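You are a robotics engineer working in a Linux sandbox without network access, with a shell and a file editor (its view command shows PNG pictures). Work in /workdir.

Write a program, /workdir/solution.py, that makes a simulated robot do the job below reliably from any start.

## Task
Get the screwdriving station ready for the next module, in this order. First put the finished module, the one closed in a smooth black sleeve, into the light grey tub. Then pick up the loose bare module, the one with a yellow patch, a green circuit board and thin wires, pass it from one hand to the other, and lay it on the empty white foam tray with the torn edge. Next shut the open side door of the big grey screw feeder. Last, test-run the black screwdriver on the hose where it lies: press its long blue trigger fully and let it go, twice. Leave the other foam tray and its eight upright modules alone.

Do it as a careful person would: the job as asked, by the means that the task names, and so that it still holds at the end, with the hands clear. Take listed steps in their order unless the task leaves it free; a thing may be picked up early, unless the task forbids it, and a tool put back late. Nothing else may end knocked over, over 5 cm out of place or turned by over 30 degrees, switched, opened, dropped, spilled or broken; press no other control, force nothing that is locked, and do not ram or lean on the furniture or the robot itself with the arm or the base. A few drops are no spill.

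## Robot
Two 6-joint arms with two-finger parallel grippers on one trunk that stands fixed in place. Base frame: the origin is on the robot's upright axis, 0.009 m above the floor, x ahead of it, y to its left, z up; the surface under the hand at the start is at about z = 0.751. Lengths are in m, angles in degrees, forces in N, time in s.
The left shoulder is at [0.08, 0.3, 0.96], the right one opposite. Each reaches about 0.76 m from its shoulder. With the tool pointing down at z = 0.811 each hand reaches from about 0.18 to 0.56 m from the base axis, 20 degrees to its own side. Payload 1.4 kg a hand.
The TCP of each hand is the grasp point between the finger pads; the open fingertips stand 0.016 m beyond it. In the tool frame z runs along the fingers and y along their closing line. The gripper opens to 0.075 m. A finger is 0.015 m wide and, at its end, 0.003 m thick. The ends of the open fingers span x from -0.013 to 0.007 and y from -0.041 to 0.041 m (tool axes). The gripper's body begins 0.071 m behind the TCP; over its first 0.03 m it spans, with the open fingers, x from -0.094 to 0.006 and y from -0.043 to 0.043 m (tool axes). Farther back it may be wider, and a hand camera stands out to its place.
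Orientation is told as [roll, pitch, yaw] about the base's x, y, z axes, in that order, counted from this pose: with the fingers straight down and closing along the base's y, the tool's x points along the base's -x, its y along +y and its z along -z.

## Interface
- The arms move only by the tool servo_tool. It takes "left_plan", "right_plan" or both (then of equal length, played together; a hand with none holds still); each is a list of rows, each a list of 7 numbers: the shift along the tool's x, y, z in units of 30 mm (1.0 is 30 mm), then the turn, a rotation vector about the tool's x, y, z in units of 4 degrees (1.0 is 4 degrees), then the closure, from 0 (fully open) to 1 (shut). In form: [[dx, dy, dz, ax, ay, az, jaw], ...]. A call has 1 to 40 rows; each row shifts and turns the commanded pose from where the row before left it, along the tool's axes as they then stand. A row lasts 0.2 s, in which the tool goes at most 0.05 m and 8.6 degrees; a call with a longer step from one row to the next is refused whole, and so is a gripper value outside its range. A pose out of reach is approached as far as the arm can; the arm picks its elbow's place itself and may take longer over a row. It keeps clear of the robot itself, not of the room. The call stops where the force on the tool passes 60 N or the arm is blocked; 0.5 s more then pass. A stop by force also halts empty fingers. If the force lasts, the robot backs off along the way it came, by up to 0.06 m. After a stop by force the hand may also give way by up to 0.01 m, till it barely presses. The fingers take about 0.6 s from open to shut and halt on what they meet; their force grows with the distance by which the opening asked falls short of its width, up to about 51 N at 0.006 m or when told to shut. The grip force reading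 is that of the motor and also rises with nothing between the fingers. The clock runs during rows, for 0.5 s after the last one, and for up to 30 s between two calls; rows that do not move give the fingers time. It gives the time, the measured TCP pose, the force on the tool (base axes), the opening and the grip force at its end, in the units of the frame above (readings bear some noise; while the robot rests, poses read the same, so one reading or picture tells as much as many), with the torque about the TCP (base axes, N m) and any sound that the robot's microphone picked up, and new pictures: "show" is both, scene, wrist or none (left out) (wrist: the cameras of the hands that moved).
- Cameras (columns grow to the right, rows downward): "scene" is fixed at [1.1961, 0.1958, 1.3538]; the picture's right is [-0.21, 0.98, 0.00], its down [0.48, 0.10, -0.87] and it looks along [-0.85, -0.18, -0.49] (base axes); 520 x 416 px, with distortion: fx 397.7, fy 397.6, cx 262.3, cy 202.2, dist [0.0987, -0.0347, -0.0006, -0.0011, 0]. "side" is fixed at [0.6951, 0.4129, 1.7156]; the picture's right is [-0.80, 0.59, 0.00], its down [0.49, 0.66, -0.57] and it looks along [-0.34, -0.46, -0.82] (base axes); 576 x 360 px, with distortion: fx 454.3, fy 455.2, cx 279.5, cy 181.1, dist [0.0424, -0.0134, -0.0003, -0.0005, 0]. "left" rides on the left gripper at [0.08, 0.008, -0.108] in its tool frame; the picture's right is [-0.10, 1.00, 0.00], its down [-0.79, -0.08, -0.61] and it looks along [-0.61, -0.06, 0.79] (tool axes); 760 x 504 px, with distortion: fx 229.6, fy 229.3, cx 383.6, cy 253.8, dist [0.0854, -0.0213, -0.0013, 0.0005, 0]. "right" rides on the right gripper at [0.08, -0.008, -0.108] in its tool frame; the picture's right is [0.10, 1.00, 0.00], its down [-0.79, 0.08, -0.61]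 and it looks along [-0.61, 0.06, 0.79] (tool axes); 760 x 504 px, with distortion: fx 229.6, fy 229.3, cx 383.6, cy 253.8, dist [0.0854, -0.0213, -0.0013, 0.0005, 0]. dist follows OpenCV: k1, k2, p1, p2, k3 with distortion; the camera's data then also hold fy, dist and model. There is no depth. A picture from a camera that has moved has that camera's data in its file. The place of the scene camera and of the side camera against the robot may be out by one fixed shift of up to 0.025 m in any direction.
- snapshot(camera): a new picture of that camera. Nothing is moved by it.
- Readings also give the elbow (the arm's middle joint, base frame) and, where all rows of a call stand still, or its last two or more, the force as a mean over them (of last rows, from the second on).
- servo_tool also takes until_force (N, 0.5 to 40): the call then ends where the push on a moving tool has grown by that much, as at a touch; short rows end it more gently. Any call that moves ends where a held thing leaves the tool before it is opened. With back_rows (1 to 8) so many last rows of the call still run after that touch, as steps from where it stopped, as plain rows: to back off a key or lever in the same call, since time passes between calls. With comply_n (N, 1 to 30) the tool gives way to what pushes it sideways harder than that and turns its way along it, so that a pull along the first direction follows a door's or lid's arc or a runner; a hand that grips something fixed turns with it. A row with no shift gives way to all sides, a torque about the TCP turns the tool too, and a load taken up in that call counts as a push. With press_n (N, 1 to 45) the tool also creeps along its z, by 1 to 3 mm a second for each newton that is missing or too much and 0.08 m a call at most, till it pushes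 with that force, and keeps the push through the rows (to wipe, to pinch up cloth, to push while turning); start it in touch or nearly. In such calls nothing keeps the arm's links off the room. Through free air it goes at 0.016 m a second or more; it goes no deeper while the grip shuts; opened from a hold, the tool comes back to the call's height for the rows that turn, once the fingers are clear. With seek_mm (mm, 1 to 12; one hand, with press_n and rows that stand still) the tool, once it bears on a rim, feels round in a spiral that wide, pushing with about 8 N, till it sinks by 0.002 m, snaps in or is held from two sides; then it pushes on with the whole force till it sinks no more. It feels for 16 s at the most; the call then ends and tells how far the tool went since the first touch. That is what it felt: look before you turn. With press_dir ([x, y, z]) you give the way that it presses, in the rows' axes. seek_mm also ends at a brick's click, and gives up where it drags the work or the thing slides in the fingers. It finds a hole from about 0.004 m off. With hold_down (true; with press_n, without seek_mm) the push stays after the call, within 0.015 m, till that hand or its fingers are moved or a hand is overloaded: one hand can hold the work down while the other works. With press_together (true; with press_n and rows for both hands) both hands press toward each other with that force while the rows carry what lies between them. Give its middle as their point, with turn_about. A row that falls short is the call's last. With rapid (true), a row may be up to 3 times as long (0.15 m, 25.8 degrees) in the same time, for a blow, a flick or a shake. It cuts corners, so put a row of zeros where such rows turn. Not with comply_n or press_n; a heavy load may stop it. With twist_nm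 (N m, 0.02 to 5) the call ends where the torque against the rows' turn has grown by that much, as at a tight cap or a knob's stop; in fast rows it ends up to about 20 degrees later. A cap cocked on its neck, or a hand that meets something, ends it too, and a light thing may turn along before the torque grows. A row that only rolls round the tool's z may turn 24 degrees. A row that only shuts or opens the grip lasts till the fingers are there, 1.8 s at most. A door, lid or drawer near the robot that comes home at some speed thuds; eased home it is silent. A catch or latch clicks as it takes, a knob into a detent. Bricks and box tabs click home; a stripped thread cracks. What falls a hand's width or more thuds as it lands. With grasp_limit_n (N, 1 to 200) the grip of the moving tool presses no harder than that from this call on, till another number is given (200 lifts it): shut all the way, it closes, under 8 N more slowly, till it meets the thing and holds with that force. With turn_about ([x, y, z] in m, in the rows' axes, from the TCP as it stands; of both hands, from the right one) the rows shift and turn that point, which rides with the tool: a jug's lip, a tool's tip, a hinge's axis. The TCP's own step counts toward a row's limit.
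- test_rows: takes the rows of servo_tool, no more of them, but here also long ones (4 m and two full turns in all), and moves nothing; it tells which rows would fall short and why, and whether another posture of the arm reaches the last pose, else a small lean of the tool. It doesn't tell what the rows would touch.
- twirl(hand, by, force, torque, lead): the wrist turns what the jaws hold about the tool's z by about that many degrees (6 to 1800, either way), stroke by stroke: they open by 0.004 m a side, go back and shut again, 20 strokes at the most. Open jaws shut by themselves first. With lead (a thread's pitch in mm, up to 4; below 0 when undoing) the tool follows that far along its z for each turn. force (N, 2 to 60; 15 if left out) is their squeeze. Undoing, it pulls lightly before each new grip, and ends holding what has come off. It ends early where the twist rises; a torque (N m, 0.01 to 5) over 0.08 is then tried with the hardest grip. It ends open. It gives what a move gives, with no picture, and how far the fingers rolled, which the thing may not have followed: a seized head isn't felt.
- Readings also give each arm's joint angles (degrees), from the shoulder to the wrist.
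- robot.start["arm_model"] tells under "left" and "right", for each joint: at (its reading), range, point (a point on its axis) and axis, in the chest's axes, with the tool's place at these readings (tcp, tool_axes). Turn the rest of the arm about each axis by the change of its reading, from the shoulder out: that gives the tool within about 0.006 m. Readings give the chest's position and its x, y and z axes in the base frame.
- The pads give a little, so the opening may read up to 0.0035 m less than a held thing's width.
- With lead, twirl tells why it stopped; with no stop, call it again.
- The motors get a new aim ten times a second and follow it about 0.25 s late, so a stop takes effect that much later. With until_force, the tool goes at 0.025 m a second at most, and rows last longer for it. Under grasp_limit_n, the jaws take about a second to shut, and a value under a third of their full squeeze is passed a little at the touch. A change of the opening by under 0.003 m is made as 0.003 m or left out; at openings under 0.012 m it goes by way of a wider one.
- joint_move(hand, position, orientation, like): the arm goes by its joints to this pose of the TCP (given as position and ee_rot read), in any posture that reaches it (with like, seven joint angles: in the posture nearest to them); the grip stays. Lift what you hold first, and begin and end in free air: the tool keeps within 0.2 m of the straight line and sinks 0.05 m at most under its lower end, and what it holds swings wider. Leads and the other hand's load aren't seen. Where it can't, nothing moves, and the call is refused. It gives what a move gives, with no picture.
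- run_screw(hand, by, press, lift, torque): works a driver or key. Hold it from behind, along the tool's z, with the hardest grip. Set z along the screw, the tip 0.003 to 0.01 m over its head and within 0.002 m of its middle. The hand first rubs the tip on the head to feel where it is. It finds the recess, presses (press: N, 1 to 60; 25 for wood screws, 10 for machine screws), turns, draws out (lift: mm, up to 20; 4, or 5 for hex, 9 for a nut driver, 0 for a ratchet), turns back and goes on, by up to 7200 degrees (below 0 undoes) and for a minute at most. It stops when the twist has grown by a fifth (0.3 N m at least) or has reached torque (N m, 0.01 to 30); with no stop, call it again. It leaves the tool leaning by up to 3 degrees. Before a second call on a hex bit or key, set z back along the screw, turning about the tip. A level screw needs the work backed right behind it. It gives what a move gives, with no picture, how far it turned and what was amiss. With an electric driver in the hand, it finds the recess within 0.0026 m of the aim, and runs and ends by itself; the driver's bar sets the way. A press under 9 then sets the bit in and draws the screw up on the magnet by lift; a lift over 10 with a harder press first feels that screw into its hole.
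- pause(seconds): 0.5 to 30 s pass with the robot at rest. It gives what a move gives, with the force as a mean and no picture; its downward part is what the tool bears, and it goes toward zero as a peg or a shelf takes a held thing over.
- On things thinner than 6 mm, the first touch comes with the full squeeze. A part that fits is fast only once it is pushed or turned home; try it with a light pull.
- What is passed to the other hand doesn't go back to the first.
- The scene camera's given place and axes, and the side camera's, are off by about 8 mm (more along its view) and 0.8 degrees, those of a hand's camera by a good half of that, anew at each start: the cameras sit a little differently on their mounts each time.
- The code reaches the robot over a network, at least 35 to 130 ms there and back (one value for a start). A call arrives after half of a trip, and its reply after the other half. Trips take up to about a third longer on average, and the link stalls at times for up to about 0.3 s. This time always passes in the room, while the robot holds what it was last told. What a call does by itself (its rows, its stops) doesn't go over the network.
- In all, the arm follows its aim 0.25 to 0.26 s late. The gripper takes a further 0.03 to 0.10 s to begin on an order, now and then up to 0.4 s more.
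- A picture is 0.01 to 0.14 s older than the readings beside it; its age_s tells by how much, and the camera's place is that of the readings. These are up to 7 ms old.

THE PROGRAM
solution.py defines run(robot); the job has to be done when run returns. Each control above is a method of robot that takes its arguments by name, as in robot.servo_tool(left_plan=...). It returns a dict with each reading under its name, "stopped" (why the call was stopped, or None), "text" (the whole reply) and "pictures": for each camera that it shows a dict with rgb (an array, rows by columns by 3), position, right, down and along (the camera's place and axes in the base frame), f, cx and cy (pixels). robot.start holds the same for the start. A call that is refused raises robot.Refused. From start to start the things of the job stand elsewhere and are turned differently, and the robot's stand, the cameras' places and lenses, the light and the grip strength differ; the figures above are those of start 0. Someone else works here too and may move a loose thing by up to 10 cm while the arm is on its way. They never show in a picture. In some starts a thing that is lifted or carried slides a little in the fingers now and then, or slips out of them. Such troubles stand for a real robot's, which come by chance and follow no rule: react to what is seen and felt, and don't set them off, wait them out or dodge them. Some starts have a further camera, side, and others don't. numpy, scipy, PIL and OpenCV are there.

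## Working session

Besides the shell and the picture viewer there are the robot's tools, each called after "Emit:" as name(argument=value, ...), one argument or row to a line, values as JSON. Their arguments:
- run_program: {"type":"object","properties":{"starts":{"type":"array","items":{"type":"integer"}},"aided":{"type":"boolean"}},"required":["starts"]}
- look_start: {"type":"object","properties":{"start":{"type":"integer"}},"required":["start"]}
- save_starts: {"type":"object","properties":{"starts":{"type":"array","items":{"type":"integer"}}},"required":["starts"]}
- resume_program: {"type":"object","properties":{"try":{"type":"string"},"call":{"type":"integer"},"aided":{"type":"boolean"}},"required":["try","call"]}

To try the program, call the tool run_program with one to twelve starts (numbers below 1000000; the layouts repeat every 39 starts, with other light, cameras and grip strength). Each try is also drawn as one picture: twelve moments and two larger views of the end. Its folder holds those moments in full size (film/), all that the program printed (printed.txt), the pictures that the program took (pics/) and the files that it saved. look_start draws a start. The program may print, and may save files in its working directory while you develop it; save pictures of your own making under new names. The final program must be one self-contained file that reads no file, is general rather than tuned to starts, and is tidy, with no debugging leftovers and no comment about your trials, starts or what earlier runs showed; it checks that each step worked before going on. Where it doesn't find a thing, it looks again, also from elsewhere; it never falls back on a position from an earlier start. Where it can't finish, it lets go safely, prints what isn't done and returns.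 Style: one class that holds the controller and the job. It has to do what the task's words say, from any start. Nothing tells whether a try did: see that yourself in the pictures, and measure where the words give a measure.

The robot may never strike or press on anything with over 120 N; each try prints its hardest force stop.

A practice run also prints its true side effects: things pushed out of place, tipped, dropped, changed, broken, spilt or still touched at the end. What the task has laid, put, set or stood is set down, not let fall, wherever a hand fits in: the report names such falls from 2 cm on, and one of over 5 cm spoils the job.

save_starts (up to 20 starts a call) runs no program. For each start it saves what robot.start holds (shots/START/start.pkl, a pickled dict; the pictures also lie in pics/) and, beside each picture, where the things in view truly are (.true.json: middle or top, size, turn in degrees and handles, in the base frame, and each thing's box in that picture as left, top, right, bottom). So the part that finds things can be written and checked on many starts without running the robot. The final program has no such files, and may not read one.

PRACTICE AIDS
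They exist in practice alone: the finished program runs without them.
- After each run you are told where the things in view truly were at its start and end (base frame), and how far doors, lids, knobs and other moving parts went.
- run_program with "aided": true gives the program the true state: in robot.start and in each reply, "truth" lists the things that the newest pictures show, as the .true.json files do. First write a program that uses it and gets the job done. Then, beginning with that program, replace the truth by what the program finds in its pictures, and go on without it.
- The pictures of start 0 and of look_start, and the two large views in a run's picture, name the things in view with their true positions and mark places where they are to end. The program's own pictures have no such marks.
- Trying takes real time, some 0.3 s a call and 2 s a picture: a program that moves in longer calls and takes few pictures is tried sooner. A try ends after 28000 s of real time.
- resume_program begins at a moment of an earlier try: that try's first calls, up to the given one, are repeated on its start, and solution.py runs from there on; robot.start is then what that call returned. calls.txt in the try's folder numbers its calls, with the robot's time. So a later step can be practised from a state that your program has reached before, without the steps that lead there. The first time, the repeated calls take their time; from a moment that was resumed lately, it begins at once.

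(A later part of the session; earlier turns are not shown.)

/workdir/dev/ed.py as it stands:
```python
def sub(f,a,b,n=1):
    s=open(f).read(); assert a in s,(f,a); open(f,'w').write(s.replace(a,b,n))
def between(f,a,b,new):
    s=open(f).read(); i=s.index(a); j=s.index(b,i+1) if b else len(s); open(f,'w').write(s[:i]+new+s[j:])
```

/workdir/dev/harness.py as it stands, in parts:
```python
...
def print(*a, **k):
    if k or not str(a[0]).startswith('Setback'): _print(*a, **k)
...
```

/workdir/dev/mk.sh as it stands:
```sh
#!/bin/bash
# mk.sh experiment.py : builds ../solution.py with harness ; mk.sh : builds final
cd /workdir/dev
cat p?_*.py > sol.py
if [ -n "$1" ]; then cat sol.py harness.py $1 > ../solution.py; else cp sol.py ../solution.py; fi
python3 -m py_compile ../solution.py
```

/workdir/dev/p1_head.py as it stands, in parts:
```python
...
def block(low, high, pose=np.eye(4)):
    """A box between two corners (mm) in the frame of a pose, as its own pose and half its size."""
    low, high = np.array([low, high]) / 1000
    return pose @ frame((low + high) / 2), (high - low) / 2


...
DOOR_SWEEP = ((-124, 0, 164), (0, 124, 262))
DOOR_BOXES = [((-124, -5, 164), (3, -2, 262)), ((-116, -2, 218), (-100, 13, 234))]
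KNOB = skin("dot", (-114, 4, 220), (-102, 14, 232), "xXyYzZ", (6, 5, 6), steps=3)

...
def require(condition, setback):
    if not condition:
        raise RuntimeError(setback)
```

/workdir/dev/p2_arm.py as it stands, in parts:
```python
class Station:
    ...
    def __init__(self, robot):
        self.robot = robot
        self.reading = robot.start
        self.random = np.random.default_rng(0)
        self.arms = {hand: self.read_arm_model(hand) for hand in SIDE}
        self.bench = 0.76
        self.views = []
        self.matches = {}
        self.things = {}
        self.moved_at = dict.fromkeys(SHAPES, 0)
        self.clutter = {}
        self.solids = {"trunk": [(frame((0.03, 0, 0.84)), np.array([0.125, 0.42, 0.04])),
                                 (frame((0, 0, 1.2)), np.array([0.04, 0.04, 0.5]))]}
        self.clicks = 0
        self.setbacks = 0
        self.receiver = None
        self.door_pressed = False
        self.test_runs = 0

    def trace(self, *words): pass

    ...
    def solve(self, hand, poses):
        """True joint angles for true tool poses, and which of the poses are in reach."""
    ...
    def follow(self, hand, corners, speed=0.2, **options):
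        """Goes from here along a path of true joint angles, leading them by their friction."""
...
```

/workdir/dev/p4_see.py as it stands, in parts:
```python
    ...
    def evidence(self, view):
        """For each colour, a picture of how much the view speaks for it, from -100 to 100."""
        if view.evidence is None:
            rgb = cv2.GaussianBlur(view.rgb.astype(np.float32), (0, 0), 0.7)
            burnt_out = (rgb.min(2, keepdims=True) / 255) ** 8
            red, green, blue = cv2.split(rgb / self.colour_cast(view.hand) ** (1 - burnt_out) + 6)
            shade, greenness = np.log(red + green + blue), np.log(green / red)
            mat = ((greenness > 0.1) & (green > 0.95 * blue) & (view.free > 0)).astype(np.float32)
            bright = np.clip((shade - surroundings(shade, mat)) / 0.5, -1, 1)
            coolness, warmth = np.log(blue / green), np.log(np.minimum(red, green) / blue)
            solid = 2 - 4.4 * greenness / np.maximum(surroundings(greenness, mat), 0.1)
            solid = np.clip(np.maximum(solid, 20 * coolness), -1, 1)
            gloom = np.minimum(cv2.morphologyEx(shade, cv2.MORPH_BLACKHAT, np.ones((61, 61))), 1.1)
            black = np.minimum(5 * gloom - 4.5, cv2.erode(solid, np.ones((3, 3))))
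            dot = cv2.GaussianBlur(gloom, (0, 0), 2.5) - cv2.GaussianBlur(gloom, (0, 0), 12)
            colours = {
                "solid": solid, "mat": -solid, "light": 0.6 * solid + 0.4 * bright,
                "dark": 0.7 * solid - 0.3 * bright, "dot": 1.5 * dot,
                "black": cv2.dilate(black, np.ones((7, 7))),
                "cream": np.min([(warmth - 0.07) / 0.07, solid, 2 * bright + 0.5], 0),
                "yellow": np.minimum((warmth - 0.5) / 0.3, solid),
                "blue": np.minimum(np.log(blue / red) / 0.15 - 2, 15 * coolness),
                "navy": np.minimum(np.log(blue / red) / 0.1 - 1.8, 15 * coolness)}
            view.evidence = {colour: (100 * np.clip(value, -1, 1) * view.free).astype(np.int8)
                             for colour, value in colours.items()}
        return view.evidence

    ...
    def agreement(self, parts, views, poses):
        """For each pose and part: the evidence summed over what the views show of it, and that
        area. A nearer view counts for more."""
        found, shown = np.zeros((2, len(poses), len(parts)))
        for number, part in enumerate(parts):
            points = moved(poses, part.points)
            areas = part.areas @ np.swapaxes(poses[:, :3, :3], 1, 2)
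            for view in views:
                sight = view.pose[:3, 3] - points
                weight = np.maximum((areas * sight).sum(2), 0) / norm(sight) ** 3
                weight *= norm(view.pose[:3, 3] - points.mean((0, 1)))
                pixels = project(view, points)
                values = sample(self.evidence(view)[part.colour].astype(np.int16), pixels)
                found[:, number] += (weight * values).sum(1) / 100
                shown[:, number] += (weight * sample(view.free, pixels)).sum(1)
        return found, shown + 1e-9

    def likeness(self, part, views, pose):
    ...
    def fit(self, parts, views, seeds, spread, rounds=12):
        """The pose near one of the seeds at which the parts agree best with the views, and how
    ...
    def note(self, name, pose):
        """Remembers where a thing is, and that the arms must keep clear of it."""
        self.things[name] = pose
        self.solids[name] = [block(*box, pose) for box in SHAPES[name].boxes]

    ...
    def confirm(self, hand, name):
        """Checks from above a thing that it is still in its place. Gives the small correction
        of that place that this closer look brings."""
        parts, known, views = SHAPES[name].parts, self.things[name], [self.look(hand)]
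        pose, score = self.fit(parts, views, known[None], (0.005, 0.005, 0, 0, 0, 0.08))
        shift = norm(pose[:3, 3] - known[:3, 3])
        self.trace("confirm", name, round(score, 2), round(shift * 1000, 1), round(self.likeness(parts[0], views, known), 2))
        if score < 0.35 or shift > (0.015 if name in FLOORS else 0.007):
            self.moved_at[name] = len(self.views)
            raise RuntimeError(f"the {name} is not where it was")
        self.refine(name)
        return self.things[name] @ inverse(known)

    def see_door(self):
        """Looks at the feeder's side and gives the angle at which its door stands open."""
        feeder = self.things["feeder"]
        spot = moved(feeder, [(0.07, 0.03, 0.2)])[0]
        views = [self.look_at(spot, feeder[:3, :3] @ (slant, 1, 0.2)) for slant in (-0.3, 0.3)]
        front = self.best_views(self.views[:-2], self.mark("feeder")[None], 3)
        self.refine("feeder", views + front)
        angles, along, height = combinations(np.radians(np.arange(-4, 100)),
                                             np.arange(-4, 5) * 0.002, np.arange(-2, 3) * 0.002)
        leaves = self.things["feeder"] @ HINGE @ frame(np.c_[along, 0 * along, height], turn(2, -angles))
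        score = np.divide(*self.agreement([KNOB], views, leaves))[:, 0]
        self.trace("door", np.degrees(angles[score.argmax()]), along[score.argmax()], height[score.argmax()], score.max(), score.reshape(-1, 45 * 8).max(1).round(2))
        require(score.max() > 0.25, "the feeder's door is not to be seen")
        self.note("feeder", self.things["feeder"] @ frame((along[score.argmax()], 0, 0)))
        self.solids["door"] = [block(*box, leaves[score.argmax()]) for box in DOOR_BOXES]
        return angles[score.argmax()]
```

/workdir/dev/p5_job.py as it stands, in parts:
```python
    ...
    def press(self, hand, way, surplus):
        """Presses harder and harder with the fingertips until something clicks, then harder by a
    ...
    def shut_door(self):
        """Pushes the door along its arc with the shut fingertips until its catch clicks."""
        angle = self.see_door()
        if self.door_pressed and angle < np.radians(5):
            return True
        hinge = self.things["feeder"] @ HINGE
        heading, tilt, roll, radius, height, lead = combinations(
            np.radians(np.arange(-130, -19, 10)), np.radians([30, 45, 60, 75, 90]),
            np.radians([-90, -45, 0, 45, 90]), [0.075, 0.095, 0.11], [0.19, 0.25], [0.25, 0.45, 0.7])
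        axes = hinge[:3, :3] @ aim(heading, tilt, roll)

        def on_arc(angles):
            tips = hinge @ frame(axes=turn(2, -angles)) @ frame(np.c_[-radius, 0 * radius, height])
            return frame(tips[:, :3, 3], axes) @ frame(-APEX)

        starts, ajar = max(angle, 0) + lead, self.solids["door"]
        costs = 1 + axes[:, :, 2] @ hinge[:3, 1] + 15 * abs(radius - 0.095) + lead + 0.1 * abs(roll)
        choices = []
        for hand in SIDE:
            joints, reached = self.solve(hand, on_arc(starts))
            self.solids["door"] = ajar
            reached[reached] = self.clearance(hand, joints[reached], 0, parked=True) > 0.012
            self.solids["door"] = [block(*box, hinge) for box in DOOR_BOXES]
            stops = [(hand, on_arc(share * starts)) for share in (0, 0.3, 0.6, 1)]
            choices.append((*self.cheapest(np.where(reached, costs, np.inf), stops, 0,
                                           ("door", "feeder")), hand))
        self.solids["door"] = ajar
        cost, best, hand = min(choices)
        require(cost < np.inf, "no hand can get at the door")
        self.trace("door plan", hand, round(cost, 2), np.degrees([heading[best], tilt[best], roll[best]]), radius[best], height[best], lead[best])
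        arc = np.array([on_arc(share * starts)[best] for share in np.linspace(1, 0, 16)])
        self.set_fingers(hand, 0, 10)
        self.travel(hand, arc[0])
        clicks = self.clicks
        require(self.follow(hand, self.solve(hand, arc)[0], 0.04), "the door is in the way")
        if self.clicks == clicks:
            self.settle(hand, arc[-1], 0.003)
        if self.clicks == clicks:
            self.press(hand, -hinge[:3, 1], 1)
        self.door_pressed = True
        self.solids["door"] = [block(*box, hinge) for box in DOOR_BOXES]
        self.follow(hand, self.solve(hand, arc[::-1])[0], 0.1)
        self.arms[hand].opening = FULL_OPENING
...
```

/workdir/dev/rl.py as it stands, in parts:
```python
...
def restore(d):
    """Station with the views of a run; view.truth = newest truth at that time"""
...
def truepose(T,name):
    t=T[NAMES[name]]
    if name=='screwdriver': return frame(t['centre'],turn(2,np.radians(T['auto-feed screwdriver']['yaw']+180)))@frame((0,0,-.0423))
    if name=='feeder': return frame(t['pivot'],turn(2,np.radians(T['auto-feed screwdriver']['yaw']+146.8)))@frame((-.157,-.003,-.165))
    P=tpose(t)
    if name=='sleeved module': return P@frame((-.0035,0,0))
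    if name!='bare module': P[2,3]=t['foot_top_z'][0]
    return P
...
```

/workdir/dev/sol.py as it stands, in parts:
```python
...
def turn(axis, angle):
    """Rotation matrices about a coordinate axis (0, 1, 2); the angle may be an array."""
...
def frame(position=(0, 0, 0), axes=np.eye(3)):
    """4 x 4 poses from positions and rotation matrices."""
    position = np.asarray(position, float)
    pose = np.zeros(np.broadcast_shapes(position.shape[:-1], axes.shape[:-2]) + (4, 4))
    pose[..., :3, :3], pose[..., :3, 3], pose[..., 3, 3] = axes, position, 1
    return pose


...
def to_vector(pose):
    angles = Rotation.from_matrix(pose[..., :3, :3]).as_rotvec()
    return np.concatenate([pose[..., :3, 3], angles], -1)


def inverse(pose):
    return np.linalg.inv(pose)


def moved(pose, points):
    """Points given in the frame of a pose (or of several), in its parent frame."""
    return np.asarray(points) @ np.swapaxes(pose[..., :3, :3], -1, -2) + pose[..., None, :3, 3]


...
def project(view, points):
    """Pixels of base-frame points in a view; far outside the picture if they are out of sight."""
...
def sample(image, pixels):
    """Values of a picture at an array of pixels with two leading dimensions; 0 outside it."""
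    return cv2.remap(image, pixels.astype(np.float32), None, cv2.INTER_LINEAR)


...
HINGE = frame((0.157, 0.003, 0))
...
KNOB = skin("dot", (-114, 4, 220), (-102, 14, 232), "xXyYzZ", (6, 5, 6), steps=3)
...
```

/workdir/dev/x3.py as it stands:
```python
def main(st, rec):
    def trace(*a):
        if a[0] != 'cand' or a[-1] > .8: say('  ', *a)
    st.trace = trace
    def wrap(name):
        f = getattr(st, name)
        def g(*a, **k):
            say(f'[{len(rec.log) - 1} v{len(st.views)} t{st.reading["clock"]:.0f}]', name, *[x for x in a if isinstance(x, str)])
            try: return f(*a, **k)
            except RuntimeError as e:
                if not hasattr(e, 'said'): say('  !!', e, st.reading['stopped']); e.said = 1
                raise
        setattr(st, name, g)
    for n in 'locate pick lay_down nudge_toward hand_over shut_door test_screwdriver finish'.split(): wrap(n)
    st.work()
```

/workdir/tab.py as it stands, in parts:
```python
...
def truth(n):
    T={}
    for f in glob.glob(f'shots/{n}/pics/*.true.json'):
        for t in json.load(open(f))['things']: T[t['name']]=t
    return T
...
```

View /workdir/v/o.png

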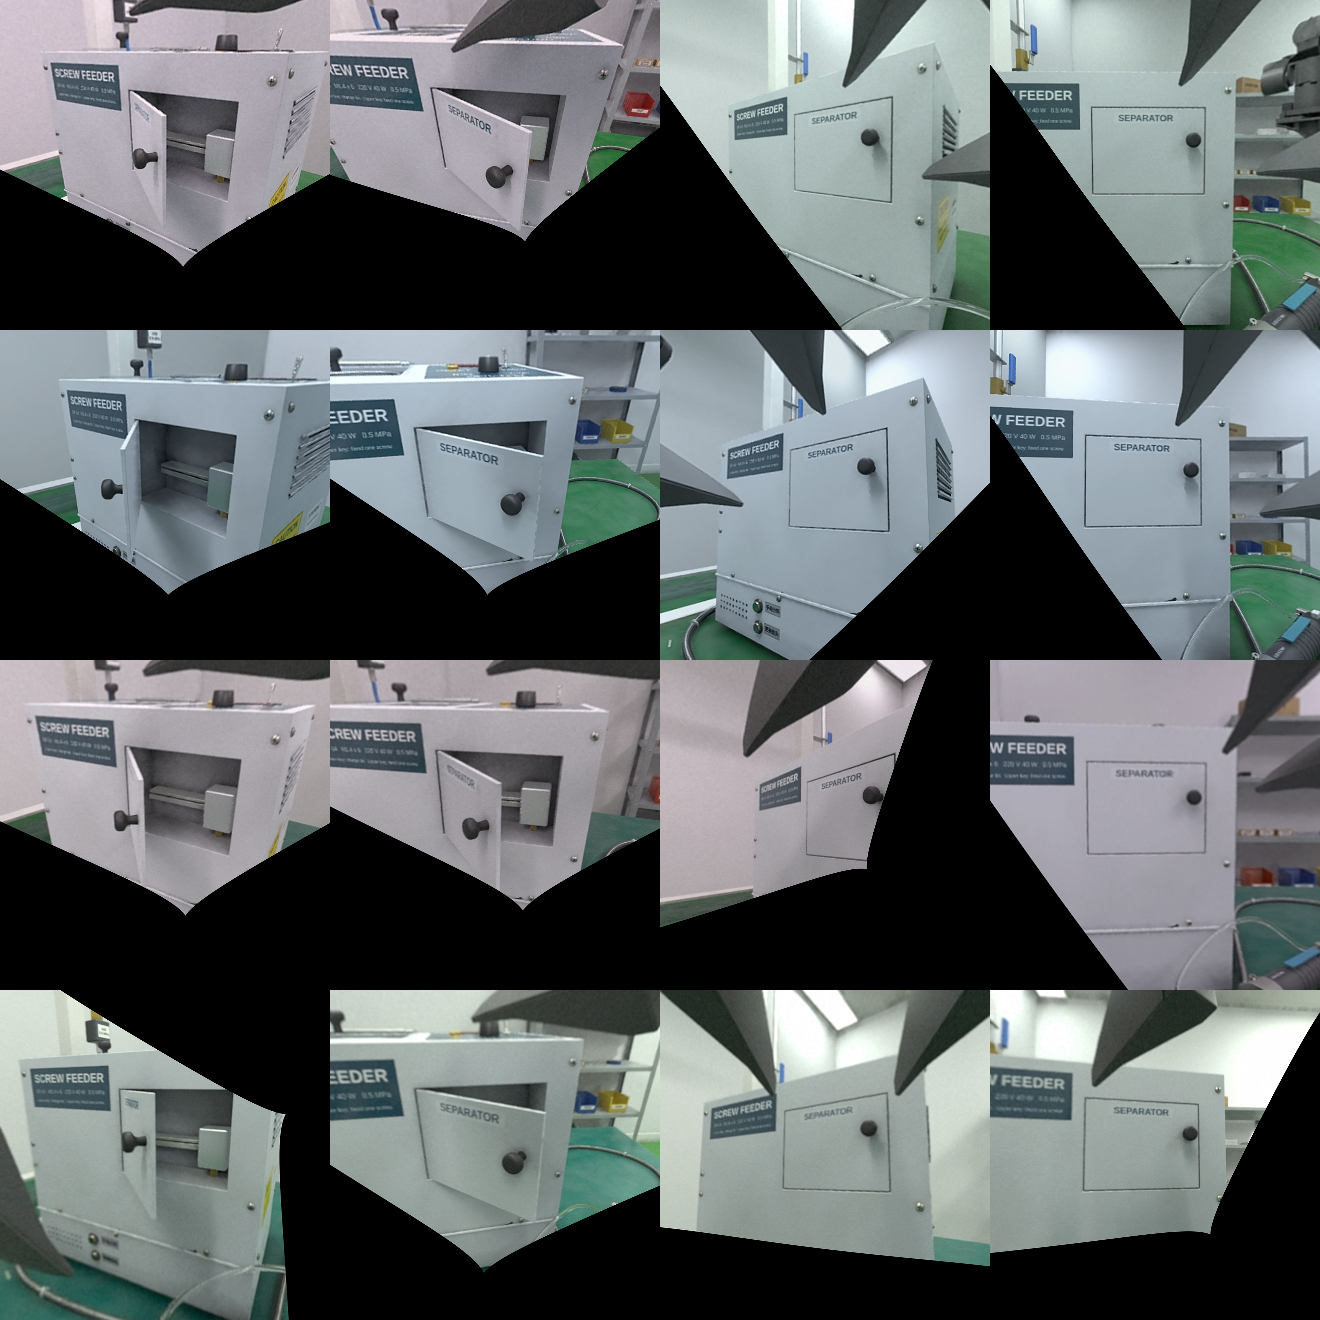

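```bash
cd /workdir/dev && python3 - <<'E'
from ed import *
sub('p4_see.py','''                pixels = project(view, points)
                values = sample(self.evidence(view)[part.colour].astype(np.int16), pixels)
                found[:, number] += (weight * values).sum(1) / 100
                shown[:, number] += (weight * sample(view.free, pixels)).sum(1)
''','''                pixels = project(view, points)
                weight *= sample(view.free, pixels)
                values = sample(self.evidence(view)[part.colour].astype(np.int16), pixels)
                found[:, number] += (weight * values).sum(1) / 100
                shown[:, number] += weight.sum(1)
''')
E
./mk.sh x3.py; cat > /tmp/d.py <<'E'
import sys; sys.path.insert(0,'/workdir/dev')
from rl import *
for s in ('012_start1','012_start2','012_start4','012_start11','011_start22'):
    st=restore(s)
    V=[v for v in st.views if 'see_door' in st.L[v.call][3]][:4]
    H=truepose(st.truth,'feeder')@HINGE
    print(s,'handle',moved(inverse(H),st.truth['separator door']['handles'])*1000, 'centre',moved(inverse(H),[st.truth['separator door']['centre']])*1000, st.truth['separator door']['pivot'][2]-st.truth['pass tub']['foot_top_z'][0])
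    for W in (V[:2],V[2:]):
        a=np.radians(W[0].truth['separator door']['now']);P=H@frame(axes=turn(2,-a))
        Q,sc=st.fit([KNOB],W,P[None],(.008,.008,.008,0,0,0),20)
        print('   ',round(np.degrees(a)),(to_vector(inverse(P)@Q)[:3]*1000).round(1),round(sc,2))
E
python3 /tmp/d.py
```

```text
012_start1 handle [[-107.808    14.5066  225.    ]] centre [[-63.0218  -1.1202 214.    ]] 0.16500000000000004
    37 [-3.5 10.2 -1.4] 0.52
    0 [ 1.3 10.4 -2.1] 0.94
012_start2 handle [[-107.8008   13.9996  225.    ]] centre [[-63.0125  -1.557  214.    ]] 0.16500000000000004
    46 [ 0.7 -1.5 -4.8] 0.66
    0 [-1.5  2.2 -4.2] 0.93
012_start4 handle [[-108.0378   14.9947  225.    ]] centre [[-63.4859  -1.5925 214.    ]] 0.16500000000000004
    48 [-2.1  2.6  4.1] 0.63
    0 [-1.3  6.1  2.6] 0.64
012_start11 handle [[-108.2385   14.4715  225.    ]] centre [[-62.9297  -0.9268 214.    ]] 0.16500000000000004
    45 [-0.7  7.2 -1.7] 0.67
    0 [ 1.4  8.7 -1.8] 0.82
011_start22 handle [[-107.8219   13.5067  225.    ]] centre [[-63.0357  -2.1201 214.    ]] 0.16400000000000003
    34 [0.4 3.7 0.1] 0.86
    0 [ 1.6  3.4 -0.2] 0.96
```

```bash
cd /workdir/dev && python3 - <<'E'
from ed import *
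sub('p1_head.py','((-116, -2, 218), (-100, 13, 234))]','((-116, -2, 217), (-100, 21, 233))]')
sub('p1_head.py','(-114, 4, 220), (-102, 14, 232)','(-114, 9, 219), (-102, 19, 231)')
sub('p4_see.py','if score < 0.35 or shift','if score < 0.15 or shift')
sub('p4_see.py','''"dark": 0.7 * solid - 0.3 * bright, "dot": 1.5 * dot,''','''"dark": 0.7 * solid - 0.3 * bright,
                "dot": np.minimum(1.5 * dot, np.maximum(3 - 10 * blueness, 0)),''')
sub('p4_see.py','''            shade, greenness = np.log(red + green + blue), np.log(green / red)
''','''            shade, greenness, blueness = np.log([red + green + blue, green / red, blue / red])
''')
sub('p4_see.py','np.minimum(np.log(blue / red) / 0.15','np.minimum(blueness / 0.15')
sub('p4_see.py','np.minimum(np.log(blue / red) / 0.1 ','np.minimum(blueness / 0.1 ')
between('p4_see.py','        leaves = self.things["feeder"]',None,'''        swings = frame(np.c_[along, 0 * along, height], turn(2, -angles))
        leaves = self.things["feeder"] @ HINGE @ swings
        found, shown = self.agreement([KNOB], views, leaves)
        scores = (found / np.maximum(shown, 0.5 * shown.max()))[:, 0]
        best = np.argmax(scores - 0.1 * angles)
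        self.trace("door", np.degrees(angles[best]), along[best], height[best], scores[best], scores.reshape(-1, 45 * 8).max(1).round(2))
        require(scores[best] > 0.25, "the feeder's door is not to be seen")
        self.note("feeder", self.things["feeder"] @ frame((along[best], 0, 0)))
        self.solids["door"] = [block(*box, leaves[best]) for box in DOOR_BOXES]
        return angles[best]
''')
sub('p2_arm.py','        self.door_pressed = False\n','        self.door_pushes = 0\n        self.door_clicked = False\n')
sub('p5_job.py','''        if self.door_pressed and angle < np.radians(5):
            return True
''','''        if (self.door_clicked and angle < 0.2) or (self.door_pushes > 1 and angle < 0.06):
            return True
        require(self.door_pushes < 4, "the door doesn't stay shut")
''')
sub('p5_job.py','''        arc = np.array([on_arc(share * starts)[best] for share in np.linspace(1, 0, 16)])
''','''        ends = np.full(len(starts), 0.01 - 0.035 * self.door_pushes)
        arc = np.array([on_arc(angles)[best] for angles in np.linspace(starts, ends, 16)])
''')
between('p5_job.py','''        require(self.follow(hand, self.solve(hand, arc)[0], 0.04)''','''        self.solids["door"] = [block(*box, hinge) for box in DOOR_BOXES]
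        self.follow''','''        if self.follow(hand, self.solve(hand, arc)[0], 0.04) and self.clicks == clicks:
            self.press(hand, -hinge[:3, 1], 1)
        self.door_pushes += 1
        self.door_clicked |= self.clicks > clicks
''')
E
./mk.sh x3.py
```

```text
(no output)
```

Emit:
run_program(
  starts=[10,19,29,31,35,3,5,7],
  aided=true,
)

```text
start 10: the program ran to its end; ended at 627 s after 367 calls; force stops 0; side effects: none; picture: runs/013_start10/film.png
truly, at the start (base frame, m): sleeved module middle [0.53, -0.074, 0.762], turned -14.0 degrees; pass tub middle [0.438, 0.268, 0.772], turned -52.0 degrees; electronics module middle [0.463, -0.024, 0.763], turned 64.0 degrees; torn foam tray middle [0.733, 0.276, 0.761], turned 63.0 degrees; separator door middle [0.79, 0.056, 0.968], turned to 40.0 degrees (shut 0.0, open 110.0); screwdriver trigger middle [0.708, -0.123, 0.796], turned to -0.0 degrees (shut 0.0, open 3.0); round sticker middle [0.487, 0.285, 0.754], turned 26.0 degrees; tape strip middle [0.501, 0.208, 0.754], turned -45.0 degrees; screwdriver direction switch middle [0.7, -0.184, 0.794], slid to -0.004 (shut -0.004, open 0.004); reject tub middle [0.31, 0.664, 0.772], turned -40.0 degrees; auto-feed screwdriver middle [0.7, -0.058, 0.776], turned -94.0 degrees; clear screw tube middle [0.747, -0.076, 0.817]
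truly, at the end (base frame, m): sleeved module middle [0.441, 0.274, 0.766], turned 50.0 degrees; pass tub middle [0.438, 0.268, 0.772], turned -52.0 degrees; electronics module middle [0.733, 0.28, 0.777], turned -5.0 degrees; torn foam tray middle [0.733, 0.276, 0.761], turned 63.0 degrees; separator door middle [0.814, 0.02, 0.968], turned to 0.0 degrees (shut 0.0, open 110.0); screwdriver trigger middle [0.697, -0.127, 0.796], turned to -0.0 degrees (shut 0.0, open 3.0); module holder middle [0.073, 0.589, 0.768], turned -41.0 degrees; reject tub middle [0.31, 0.664, 0.772], turned -40.0 degrees; module tester middle [0.144, 0.806, 0.796], turned -44.0 degrees; round sticker middle [0.487, 0.285, 0.754], turned 26.0 degrees; belt speed dial middle [0.361, 0.859, 0.928], turned to 0.0 degrees (shut -100.0, open 100.0); belt stop button middle [0.332, 0.895, 0.928], slid to -0.0 (shut 0.0, open 0.002); tape strip middle [0.501, 0.208, 0.754], turned -45.0 degrees
truly, parts that move: separator door turns from 0 (shut) to 110 (open) degrees: 40 at the start, -0 to 40 on the way, 0 at the end; screwdriver trigger turns from 0 (shut) to 3 (open) degrees: -0 at the start, -0 to 0.5 on the way, -0 at the end; screwdriver direction switch slides from -4 (shut) to 4 (open) mm: -4 at the start, -4 to -4 on the way, -4 at the end; tester power switch turns from -24 (shut) to 24 (open) degrees: -24 at the start, -24 to -24 on the way, -24 at the end; test button slides from 0 (shut) to 2 (open) mm: -0 at the start, -0 to -0 on the way, -0 at the end; belt speed dial turns from -100 (shut) to 100 (open) degrees: 0 at the start, 0 to 0 on the way, 0 at the end; tester lid turns from 0 (shut) to 105 (open) degrees: 105 at the start, 105 to 105 on the way, 105 at the end; belt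 stop button slides from 0 (shut) to 2 (open) mm: -0 at the start, -0 to -0 on the way, -0 at the end
Not done: test-run the screwdriver twice

start 19: the program ran to its end; ended at 292 s after 145 calls; force stops 0; side effects: none; picture: runs/013_start19/film.png
truly, at the start (base frame, m): sleeved module middle [0.357, 0.093, 0.762], turned -62.0 degrees; pass tub middle [0.474, 0.246, 0.769], turned 66.0 degrees; electronics module middle [0.365, 0.322, 0.762], turned 71.0 degrees; torn foam tray middle [0.761, 0.174, 0.76], turned 125.0 degrees; separator door middle [0.629, -0.008, 0.967], turned to 42.2 degrees (shut 0.0, open 110.0); screwdriver trigger middle [0.441, -0.071, 0.796], turned to -0.0 degrees (shut 0.0, open 3.0); tape strip middle [0.545, 0.305, 0.753], turned -92.0 degrees; screwdriver hose bundle middle [0.518, -0.194, 0.76]; screwdriver direction switch middle [0.39, -0.106, 0.793], slid to -0.004 (shut -0.004, open 0.004); round sticker middle [0.593, 0.368, 0.753], turned -22.0 degrees; clear screw tube middle [0.502, -0.068, 0.816]; feeder power switch middle [0.58, -0.189, 1.068], turned to 24.0 degrees (shut -24.0, open 24.0); auto-feed screwdriver middle [0.483, -0.021, 0.775], turned -142.0 degrees; counter reset button middle [0.648, -0.178, 1.055], slid to -0.0 (shut 0.0, open 0.002); screw feeder middle [0.712, -0.167, 0.903], turned -175.0 degrees; vibration dial middle [0.608, -0.119, 1.061], turned to 0.0 degrees (shut -110.0, open 110.0)
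truly, at the end (base frame, m): sleeved module middle [0.476, 0.242, 0.765], turned -28.0 degrees; pass tub middle [0.474, 0.246, 0.769], turned 66.0 degrees; electronics module middle [0.765, 0.173, 0.776], turned -15.0 degrees; torn foam tray middle [0.761, 0.174, 0.76], turned 125.0 degrees; separator door middle [0.618, -0.052, 0.967], turned to 0.0 degrees (shut 0.0, open 110.0); screwdriver trigger middle [0.441, -0.071, 0.796], turned to -0.0 degrees (shut 0.0, open 3.0); tape strip middle [0.545, 0.305, 0.753], turned -92.0 degrees; screwdriver direction switch middle [0.39, -0.106, 0.793], slid to -0.004 (shut -0.004, open 0.004)
truly, parts that move: separator door turns from 0 (shut) to 110 (open) degrees: 42.2 at the start, -0 to 42.2 on the way, 0 at the end; screwdriver trigger turns from 0 (shut) to 3 (open) degrees: -0 at the start, -0 to 3.4 on the way, -0 at the end; screwdriver direction switch slides from -4 (shut) to 4 (open) mm: -4 at the start, -4 to -4 on the way, -4 at the end; feeder power switch turns from -24 (shut) to 24 (open) degrees: 24 at the start, 24 to 24 on the way, 24 at the end; counter reset button slides from 0 (shut) to 2 (open) mm: -0 at the start, -0 to -0 on the way, -0 at the end; vibration dial turns from -110 (shut) to 110 (open) degrees: 0 at the start, 0 to 0 on the way, -0 at the end; manual feed button slides from 0 (shut) to 2 (open) mm: -0 at the start, -0 to -0 on the way, -0 at the end; change bit button slides from 0 (shut) to 2 (open) mm: -0 at the start, -0 to -0 on the way, -0 at the end
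The job is done.

start 29: the program ran to its end; ended at 352 s after 194 calls; force stops 1, the hardest at 97 N; side effects: driver was pushed out of place; screw tube was pushed out of place; picture: runs/013_start29/film.png
truly, at the start (base frame, m): sleeved module middle [0.506, -0.057, 0.766], turned -20.0 degrees; pass tub middle [0.491, 0.076, 0.774], turned -55.0 degrees; electronics module middle [0.378, -0.037, 0.766], turned -9.0 degrees; torn foam tray middle [0.68, 0.282, 0.764], turned -41.0 degrees; separator door middle [0.779, 0.036, 0.971], turned to 33.0 degrees (shut 0.0, open 110.0); screwdriver trigger middle [0.677, -0.126, 0.8], turned to -0.0 degrees (shut 0.0, open 3.0); round sticker middle [0.503, 0.305, 0.758], turned 20.0 degrees; tape strip middle [0.508, 0.226, 0.758], turned -51.0 degrees; screwdriver direction switch middle [0.662, -0.185, 0.797], slid to -0.004 (shut -0.004, open 0.004); auto-feed screwdriver middle [0.676, -0.06, 0.779], turned -100.0 degrees; clear screw tube middle [0.721, -0.083, 0.82]; reject tub middle [0.368, 0.701, 0.774], turned -46.0 degrees; screwdriver hose bundle middle [0.799, -0.168, 0.765]
truly, at the end (base frame, m): sleeved module middle [0.494, 0.077, 0.77], turned 40.0 degrees; pass tub middle [0.491, 0.076, 0.774], turned -55.0 degrees; electronics module middle [0.69, 0.293, 0.78], turned -6.0 degrees; torn foam tray middle [0.68, 0.282, 0.764], turned -41.0 degrees; separator door middle [0.798, 0.005, 0.971], turned to 0.0 degrees (shut 0.0, open 110.0); screwdriver trigger middle [0.6, -0.164, 0.8], turned to -0.0 degrees (shut 0.0, open 3.0); module holder middle [0.125, 0.652, 0.772], turned -47.0 degrees; reject tub middle [0.368, 0.701, 0.774], turned -46.0 degrees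; round sticker middle [0.503, 0.305, 0.758], turned 20.0 degrees; module tester middle [0.219, 0.86, 0.799], turned -50.0 degrees; tape strip middle [0.508, 0.226, 0.758], turned -51.0 degrees
truly, parts that move: separator door turns from 0 (shut) to 110 (open) degrees: 33 at the start, 0 to 33 on the way, 0 at the end; screwdriver trigger turns from 0 (shut) to 3 (open) degrees: -0 at the start, -0 to 2.5 on the way, -0 at the end; screwdriver direction switch slides from -4 (shut) to 4 (open) mm: -4 at the start, -4 to -4 on the way, -4 at the end; tester power switch turns from -24 (shut) to 24 (open) degrees: -24 at the start, -24 to -24 on the way, -24 at the end; manual feed button slides from 0 (shut) to 2 (open) mm: -0 at the start, -0 to -0 on the way, -0 at the end; change bit button slides from 0 (shut) to 2 (open) mm: -0 at the start, -0 to -0 on the way, -0 at the end; vibration dial turns from -110 (shut) to 110 (open) degrees: 0 at the start, 0 to 0 on the way, -0 at the end; hopper lid turns from 0 (shut) to 108 (open) degrees: -0 at the start, -0 to -0 on the way, -0 at the end
The job is done.

start 31: the program ran to its end; ended at 351 s after 197 calls; force stops 0; side effects: none; picture: runs/013_start31/film.png
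truly, at the start (base frame, m): sleeved module middle [0.381, 0.238, 0.774], turned -13.0 degrees; pass tub middle [0.207, 0.547, 0.782], turned -105.0 degrees; electronics module middle [0.285, 0.314, 0.775], turned 25.0 degrees; torn foam tray middle [0.495, 0.593, 0.773], turned -13.0 degrees; separator door middle [0.639, 0.373, 0.98], turned to 40.0 degrees (shut 0.0, open 110.0); screwdriver trigger middle [0.561, 0.192, 0.808], turned to -0.0 degrees (shut 0.0, open 3.0); auto-feed screwdriver middle [0.551, 0.257, 0.788], turned -93.0 degrees; clear screw tube middle [0.599, 0.24, 0.829]; screwdriver direction switch middle [0.553, 0.131, 0.806], slid to -0.004 (shut -0.004, open 0.004); tape strip middle [0.347, 0.519, 0.766], turned -43.0 degrees; round sticker middle [0.332, 0.596, 0.766], turned 27.0 degrees; screwdriver hose bundle middle [0.686, 0.169, 0.773]; vibration dial middle [0.707, 0.286, 1.074], turned to 0.0 degrees (shut -110.0, open 110.0); manual feed button middle [0.732, 0.436, 0.824], slid to -0.0 (shut 0.0, open 0.002); change bit button middle [0.731, 0.434, 0.798], slid to -0.0 (shut 0.0, open 0.002); screw feeder middle [0.812, 0.332, 0.916], turned -126.0 degrees
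truly, at the end (base frame, m): sleeved module middle [0.207, 0.542, 0.778], turned -20.0 degrees; pass tub middle [0.207, 0.547, 0.782], turned -105.0 degrees; electronics module middle [0.496, 0.605, 0.789], turned 15.0 degrees; torn foam tray middle [0.495, 0.593, 0.773], turned -13.0 degrees; separator door middle [0.663, 0.338, 0.98], turned to 0.0 degrees (shut 0.0, open 110.0); screwdriver trigger middle [0.56, 0.192, 0.808], turned to -0.0 degrees (shut 0.0, open 3.0); tape strip middle [0.347, 0.519, 0.766], turned -43.0 degrees; round sticker middle [0.332, 0.596, 0.766], turned 27.0 degrees
truly, parts that move: separator door turns from 0 (shut) to 110 (open) degrees: 40 at the start, -0 to 40 on the way, 0 at the end; screwdriver trigger turns from 0 (shut) to 3 (open) degrees: -0 at the start, -0 to 3.4 on the way, -0 at the end; screwdriver direction switch slides from -4 (shut) to 4 (open) mm: -4 at the start, -4 to -4 on the way, -4 at the end; vibration dial turns from -110 (shut) to 110 (open) degrees: 0 at the start, 0 to 0 on the way, 0 at the end; manual feed button slides from 0 (shut) to 2 (open) mm: -0 at the start, -0 to -0 on the way, -0 at the end; change bit button slides from 0 (shut) to 2 (open) mm: -0 at the start, -0 to -0 on the way, -0 at the end; feeder power switch turns from -24 (shut) to 24 (open) degrees: 24 at the start, 24 to 24 on the way, 24 at the end; hopper lid turns from 0 (shut) to 108 (open) degrees: -0 at the start, -0 to -0 on the way, -0 at the end
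The job is done.

start 35: the program ran to its end; ended at 568 s after 307 calls; force stops 0; side effects: none; picture: runs/013_start35/film.png
truly, at the start (base frame, m): sleeved module middle [0.534, -0.003, 0.767], turned -18.0 degrees; pass tub middle [0.387, 0.362, 0.775], turned -95.0 degrees; electronics module middle [0.541, 0.203, 0.768], turned -17.0 degrees; torn foam tray middle [0.762, 0.351, 0.766], turned -124.0 degrees; separator door middle [0.801, 0.111, 0.973], turned to 40.0 degrees (shut 0.0, open 110.0); screwdriver trigger middle [0.709, -0.063, 0.801], turned to -0.0 degrees (shut 0.0, open 3.0); tape strip middle [0.523, 0.28, 0.759], turned -48.0 degrees; round sticker middle [0.514, 0.359, 0.759], turned 22.0 degrees; screwdriver direction switch middle [0.697, -0.123, 0.799], slid to -0.004 (shut -0.004, open 0.004); auto-feed screwdriver middle [0.705, 0.003, 0.781], turned -98.0 degrees
truly, at the end (base frame, m): sleeved module middle [0.39, 0.359, 0.771], turned 0.0 degrees; pass tub middle [0.387, 0.362, 0.775], turned -95.0 degrees; electronics module middle [0.775, 0.354, 0.782], turned 8.0 degrees; torn foam tray middle [0.762, 0.351, 0.766], turned -124.0 degrees; separator door middle [0.823, 0.074, 0.973], turned to 0.0 degrees (shut 0.0, open 110.0); screwdriver trigger middle [0.719, -0.062, 0.801], turned to -0.0 degrees (shut 0.0, open 3.0); module holder middle [0.119, 0.687, 0.775], turned -45.0 degrees; reject tub middle [0.36, 0.748, 0.775], turned -44.0 degrees; round sticker middle [0.514, 0.359, 0.759], turned 22.0 degrees; test button middle [0.196, 0.863, 0.82], slid to -0.0 (shut 0.0, open 0.002); tape strip middle [0.523, 0.28, 0.759], turned -48.0 degrees
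truly, parts that move: separator door turns from 0 (shut) to 110 (open) degrees: 40 at the start, 0 to 40 on the way, 0 at the end; screwdriver trigger turns from 0 (shut) to 3 (open) degrees: -0 at the start, -0 to 0.7 on the way, -0 at the end; screwdriver direction switch slides from -4 (shut) to 4 (open) mm: -4 at the start, -4 to -4 on the way, -4 at the end; manual feed button slides from 0 (shut) to 2 (open) mm: -0 at the start, -0 to -0 on the way, -0 at the end; change bit button slides from 0 (shut) to 2 (open) mm: -0 at the start, -0 to -0 on the way, -0 at the end; vibration dial turns from -110 (shut) to 110 (open) degrees: 0 at the start, 0 to 0 on the way, -0 at the end; hopper lid turns from 0 (shut) to 108 (open) degrees: -0 at the start, -0 to -0 on the way, -0 at the end; counter reset button slides from 0 (shut) to 2 (open) mm: -0 at the start, -0 to -0 on the way, -0 at the end
Not done: test-run the screwdriver twice

start 3: the program ran to its end; ended at 300 s after 146 calls; force stops 0; side effects: none; picture: runs/013_start3/film.png
truly, at the start (base frame, m): sleeved module middle [0.356, -0.103, 0.775], turned -61.0 degrees; pass tub middle [0.373, 0.246, 0.784], turned 95.0 degrees; electronics module middle [0.447, 0.105, 0.775], turned 139.0 degrees; torn foam tray middle [0.685, 0.033, 0.774], turned 93.0 degrees; separator door middle [0.628, -0.204, 0.981], turned to 40.0 degrees (shut 0.0, open 110.0); screwdriver trigger middle [0.441, -0.266, 0.809], turned to -0.0 degrees (shut 0.0, open 3.0); screwdriver direction switch middle [0.391, -0.301, 0.806], slid to -0.004 (shut -0.004, open 0.004); auto-feed screwdriver middle [0.483, -0.216, 0.788], turned -141.0 degrees; clear screw tube middle [0.502, -0.263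, 0.829]; screwdriver hose bundle middle [0.514, -0.384, 0.774]; round sticker middle [0.591, 0.173, 0.767], turned -21.0 degrees; tape strip middle [0.543, 0.11, 0.767], turned -92.0 degrees; feeder power switch middle [0.581, -0.384, 1.081], turned to 24.0 degrees (shut -24.0, open 24.0); vibration dial middle [0.608, -0.313, 1.075], turned to 0.0 degrees (shut -110.0, open 110.0); screw feeder middle [0.713, -0.361, 0.917], turned -175.0 degrees; counter reset button middle [0.649, -0.372, 1.068], slid to -0.0 (shut 0.0, open 0.002)
truly, at the end (base frame, m): sleeved module middle [0.378, 0.246, 0.779], turned 0.0 degrees; pass tub middle [0.373, 0.246, 0.784], turned 95.0 degrees; electronics module middle [0.686, 0.035, 0.789], turned -22.0 degrees; torn foam tray middle [0.685, 0.033, 0.774], turned 93.0 degrees; separator door middle [0.618, -0.246, 0.981], turned to 0.0 degrees (shut 0.0, open 110.0); screwdriver trigger middle [0.441, -0.266, 0.809], turned to -0.0 degrees (shut 0.0, open 3.0); screwdriver direction switch middle [0.391, -0.301, 0.806], slid to -0.004 (shut -0.004, open 0.004); screwdriver hose bundle middle [0.514, -0.384, 0.774]; clear screw tube middle [0.502, -0.263, 0.83]; feeder power switch middle [0.581, -0.384, 1.081], turned to 24.0 degrees (shut -24.0, open 24.0); auto-feed screwdriver middle [0.483, -0.216, 0.788], turned -141.0 degrees; module holder middle [0.532, 0.684, 0.783], turned -88.0 degrees; vibration dial middle [0.608, -0.313, 1.075], turned to -0.0 degrees (shut -110.0, open 110.0)
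truly, parts that move: separator door turns from 0 (shut) to 110 (open) degrees: 40 at the start, 0 to 40 on the way, 0 at the end; screwdriver trigger turns from 0 (shut) to 3 (open) degrees: -0 at the start, -0 to 3.4 on the way, -0 at the end; screwdriver direction switch slides from -4 (shut) to 4 (open) mm: -4 at the start, -4 to -4 on the way, -4 at the end; feeder power switch turns from -24 (shut) to 24 (open) degrees: 24 at the start, 24 to 24 on the way, 24 at the end; vibration dial turns from -110 (shut) to 110 (open) degrees: 0 at the start, 0 to 0 on the way, -0 at the end; counter reset button slides from 0 (shut) to 2 (open) mm: -0 at the start, -0 to -0 on the way, -0 at the end; manual feed button slides from 0 (shut) to 2 (open) mm: -0 at the start, -0 to -0 on the way, -0 at the end; change bit button slides from 0 (shut) to 2 (open) mm: -0 at the start, -0 to -0 on the way, -0 at the end
The job is done.

start 5: the program ran to its end; ended at 555 s after 334 calls; force stops 0; side effects: none; picture: runs/013_start5/film.png
truly, at the start (base frame, m): sleeved module middle [0.394, -0.175, 0.77], turned -60.0 degrees; pass tub middle [0.559, 0.185, 0.779], turned 3.0 degrees; electronics module middle [0.333, 0.064, 0.771], turned 2.0 degrees; torn foam tray middle [0.656, -0.048, 0.769], turned -10.0 degrees; separator door middle [0.668, -0.272, 0.976], turned to 40.0 degrees (shut 0.0, open 110.0); screwdriver trigger middle [0.483, -0.338, 0.805], turned to -0.0 degrees (shut 0.0, open 3.0); screwdriver direction switch middle [0.434, -0.374, 0.802], slid to -0.004 (shut -0.004, open 0.004); auto-feed screwdriver middle [0.524, -0.287, 0.784], turned -140.0 degrees; clear screw tube middle [0.544, -0.333, 0.825]; screwdriver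 hose bundle middle [0.556, -0.449, 0.769]; round sticker middle [0.624, 0.105, 0.762], turned -20.0 degrees; vibration dial middle [0.651, -0.382, 1.07], turned to 0.0 degrees (shut -110.0, open 110.0); feeder power switch middle [0.625, -0.452, 1.077], turned to 24.0 degrees (shut -24.0, open 24.0); tape strip middle [0.577, 0.041, 0.762], turned -91.0 degrees; screw feeder middle [0.757, -0.427, 0.912], turned -173.0 degrees; module holder middle [0.554, 0.613, 0.778], turned -87.0 degrees
truly, at the end (base frame, m): sleeved module middle [0.56, 0.181, 0.774], turned -80.0 degrees; pass tub middle [0.559, 0.185, 0.779], turned 3.0 degrees; electronics module middle [0.663, -0.041, 0.785], turned -42.0 degrees; torn foam tray middle [0.656, -0.048, 0.769], turned -10.0 degrees; separator door middle [0.659, -0.314, 0.976], turned to 0.0 degrees (shut 0.0, open 110.0); screwdriver trigger middle [0.483, -0.338, 0.805], turned to -0.0 degrees (shut 0.0, open 3.0); screwdriver direction switch middle [0.435, -0.377, 0.802], slid to -0.004 (shut -0.004, open 0.004); clear screw tube middle [0.544, -0.331, 0.825]; auto-feed screwdriver middle [0.521, -0.285, 0.784], turned -137.0 degrees; screwdriver hose bundle middle [0.557, -0.449, 0.769]; module holder middle [0.554, 0.613, 0.778], turned -87.0 degrees; feeder power switch middle [0.625, -0.452, 1.077], turned to 24.0 degrees (shut -24.0, open 24.0)
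truly, parts that move: separator door turns from 0 (shut) to 110 (open) degrees: 40 at the start, -0 to 40 on the way, 0 at the end; screwdriver trigger turns from 0 (shut) to 3 (open) degrees: -0 at the start, -0 to 2.4 on the way, -0 at the end; screwdriver direction switch slides from -4 (shut) to 4 (open) mm: -4 at the start, -4 to -4 on the way, -4 at the end; vibration dial turns from -110 (shut) to 110 (open) degrees: 0 at the start, 0 to 0 on the way, -0 at the end; feeder power switch turns from -24 (shut) to 24 (open) degrees: 24 at the start, 24 to 24 on the way, 24 at the end; counter reset button slides from 0 (shut) to 2 (open) mm: -0 at the start, -0 to -0 on the way, -0 at the end; manual feed button slides from 0 (shut) to 2 (open) mm: -0 at the start, -0 to -0 on the way, -0 at the end; change bit button slides from 0 (shut) to 2 (open) mm: -0 at the start, -0 to -0 on the way, -0 at the end
The job is done.

start 7: the program ran to its end; ended at 251 s after 134 calls; force stops 0; side effects: none; picture: runs/013_start7/film.png
truly, at the start (base frame, m): sleeved module middle [0.337, -0.123, 0.771], turned -62.0 degrees; pass tub middle [0.445, 0.222, 0.78], turned 165.0 degrees; electronics module middle [0.226, 0.012, 0.772], turned 104.0 degrees; torn foam tray middle [0.621, 0.05, 0.77], turned -159.0 degrees; separator door middle [0.61, -0.224, 0.977], turned to 43.3 degrees (shut 0.0, open 110.0); screwdriver trigger middle [0.421, -0.288, 0.805], turned to -0.0 degrees (shut 0.0, open 3.0); screwdriver direction switch middle [0.371, -0.322, 0.803], slid to -0.004 (shut -0.004, open 0.004); auto-feed screwdriver middle [0.463, -0.238, 0.785], turned -142.0 degrees; clear screw tube middle [0.482, -0.285, 0.826]; screwdriver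 hose bundle middle [0.492, -0.398, 0.77]; round sticker middle [0.574, 0.151, 0.763], turned -22.0 degrees; tape strip middle [0.526, 0.088, 0.763], turned -92.0 degrees; feeder power switch middle [0.56, -0.406, 1.078], turned to 24.0 degrees (shut -24.0, open 24.0); vibration dial middle [0.588, -0.336, 1.071], turned to 0.0 degrees (shut -110.0, open 110.0); screw feeder middle [0.692, -0.384, 0.913], turned -175.0 degrees; counter reset button middle [0.628, -0.395, 1.064], slid to -0.0 (shut 0.0, open 0.002)
truly, at the end (base frame, m): sleeved module middle [0.446, 0.227, 0.775], turned 70.0 degrees; pass tub middle [0.445, 0.222, 0.78], turned 165.0 degrees; electronics module middle [0.621, 0.058, 0.787], turned 39.0 degrees; torn foam tray middle [0.622, 0.049, 0.77], turned -159.0 degrees; separator door middle [0.598, -0.269, 0.977], turned to 0.0 degrees (shut 0.0, open 110.0); screwdriver trigger middle [0.421, -0.288, 0.805], turned to -0.0 degrees (shut 0.0, open 3.0); screwdriver direction switch middle [0.371, -0.322, 0.803], slid to -0.004 (shut -0.004, open 0.004); screwdriver hose bundle middle [0.492, -0.398, 0.77]; clear screw tube middle [0.482, -0.285, 0.826]; feeder power switch middle [0.56, -0.406, 1.078], turned to 24.0 degrees (shut -24.0, open 24.0); auto-feed screwdriver middle [0.463, -0.238, 0.785], turned -142.0 degrees; vibration dial middle [0.588, -0.336, 1.071], turned to -0.0 degrees (shut -110.0, open 110.0); module holder middle [0.519, 0.662, 0.777], turned -89.0 degrees; counter reset button middle [0.628, -0.395, 1.064], slid to -0.0 (shut 0.0, open 0.002)
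truly, parts that move: separator door turns from 0 (shut) to 110 (open) degrees: 43.3 at the start, 0 to 43.3 on the way, 0 at the end; screwdriver trigger turns from 0 (shut) to 3 (open) degrees: -0 at the start, -0 to 3.4 on the way, -0 at the end; screwdriver direction switch slides from -4 (shut) to 4 (open) mm: -4 at the start, -4 to -4 on the way, -4 at the end; feeder power switch turns from -24 (shut) to 24 (open) degrees: 24 at the start, 24 to 24 on the way, 24 at the end; vibration dial turns from -110 (shut) to 110 (open) degrees: 0 at the start, 0 to 0 on the way, -0 at the end; counter reset button slides from 0 (shut) to 2 (open) mm: -0 at the start, -0 to -0 on the way, -0 at the end; manual feed button slides from 0 (shut) to 2 (open) mm: -0 at the start, -0 to -0 on the way, -0 at the end; change bit button slides from 0 (shut) to 2 (open) mm: -0 at the start, -0 to -0 on the way, -0 at the end
The job is done.
```

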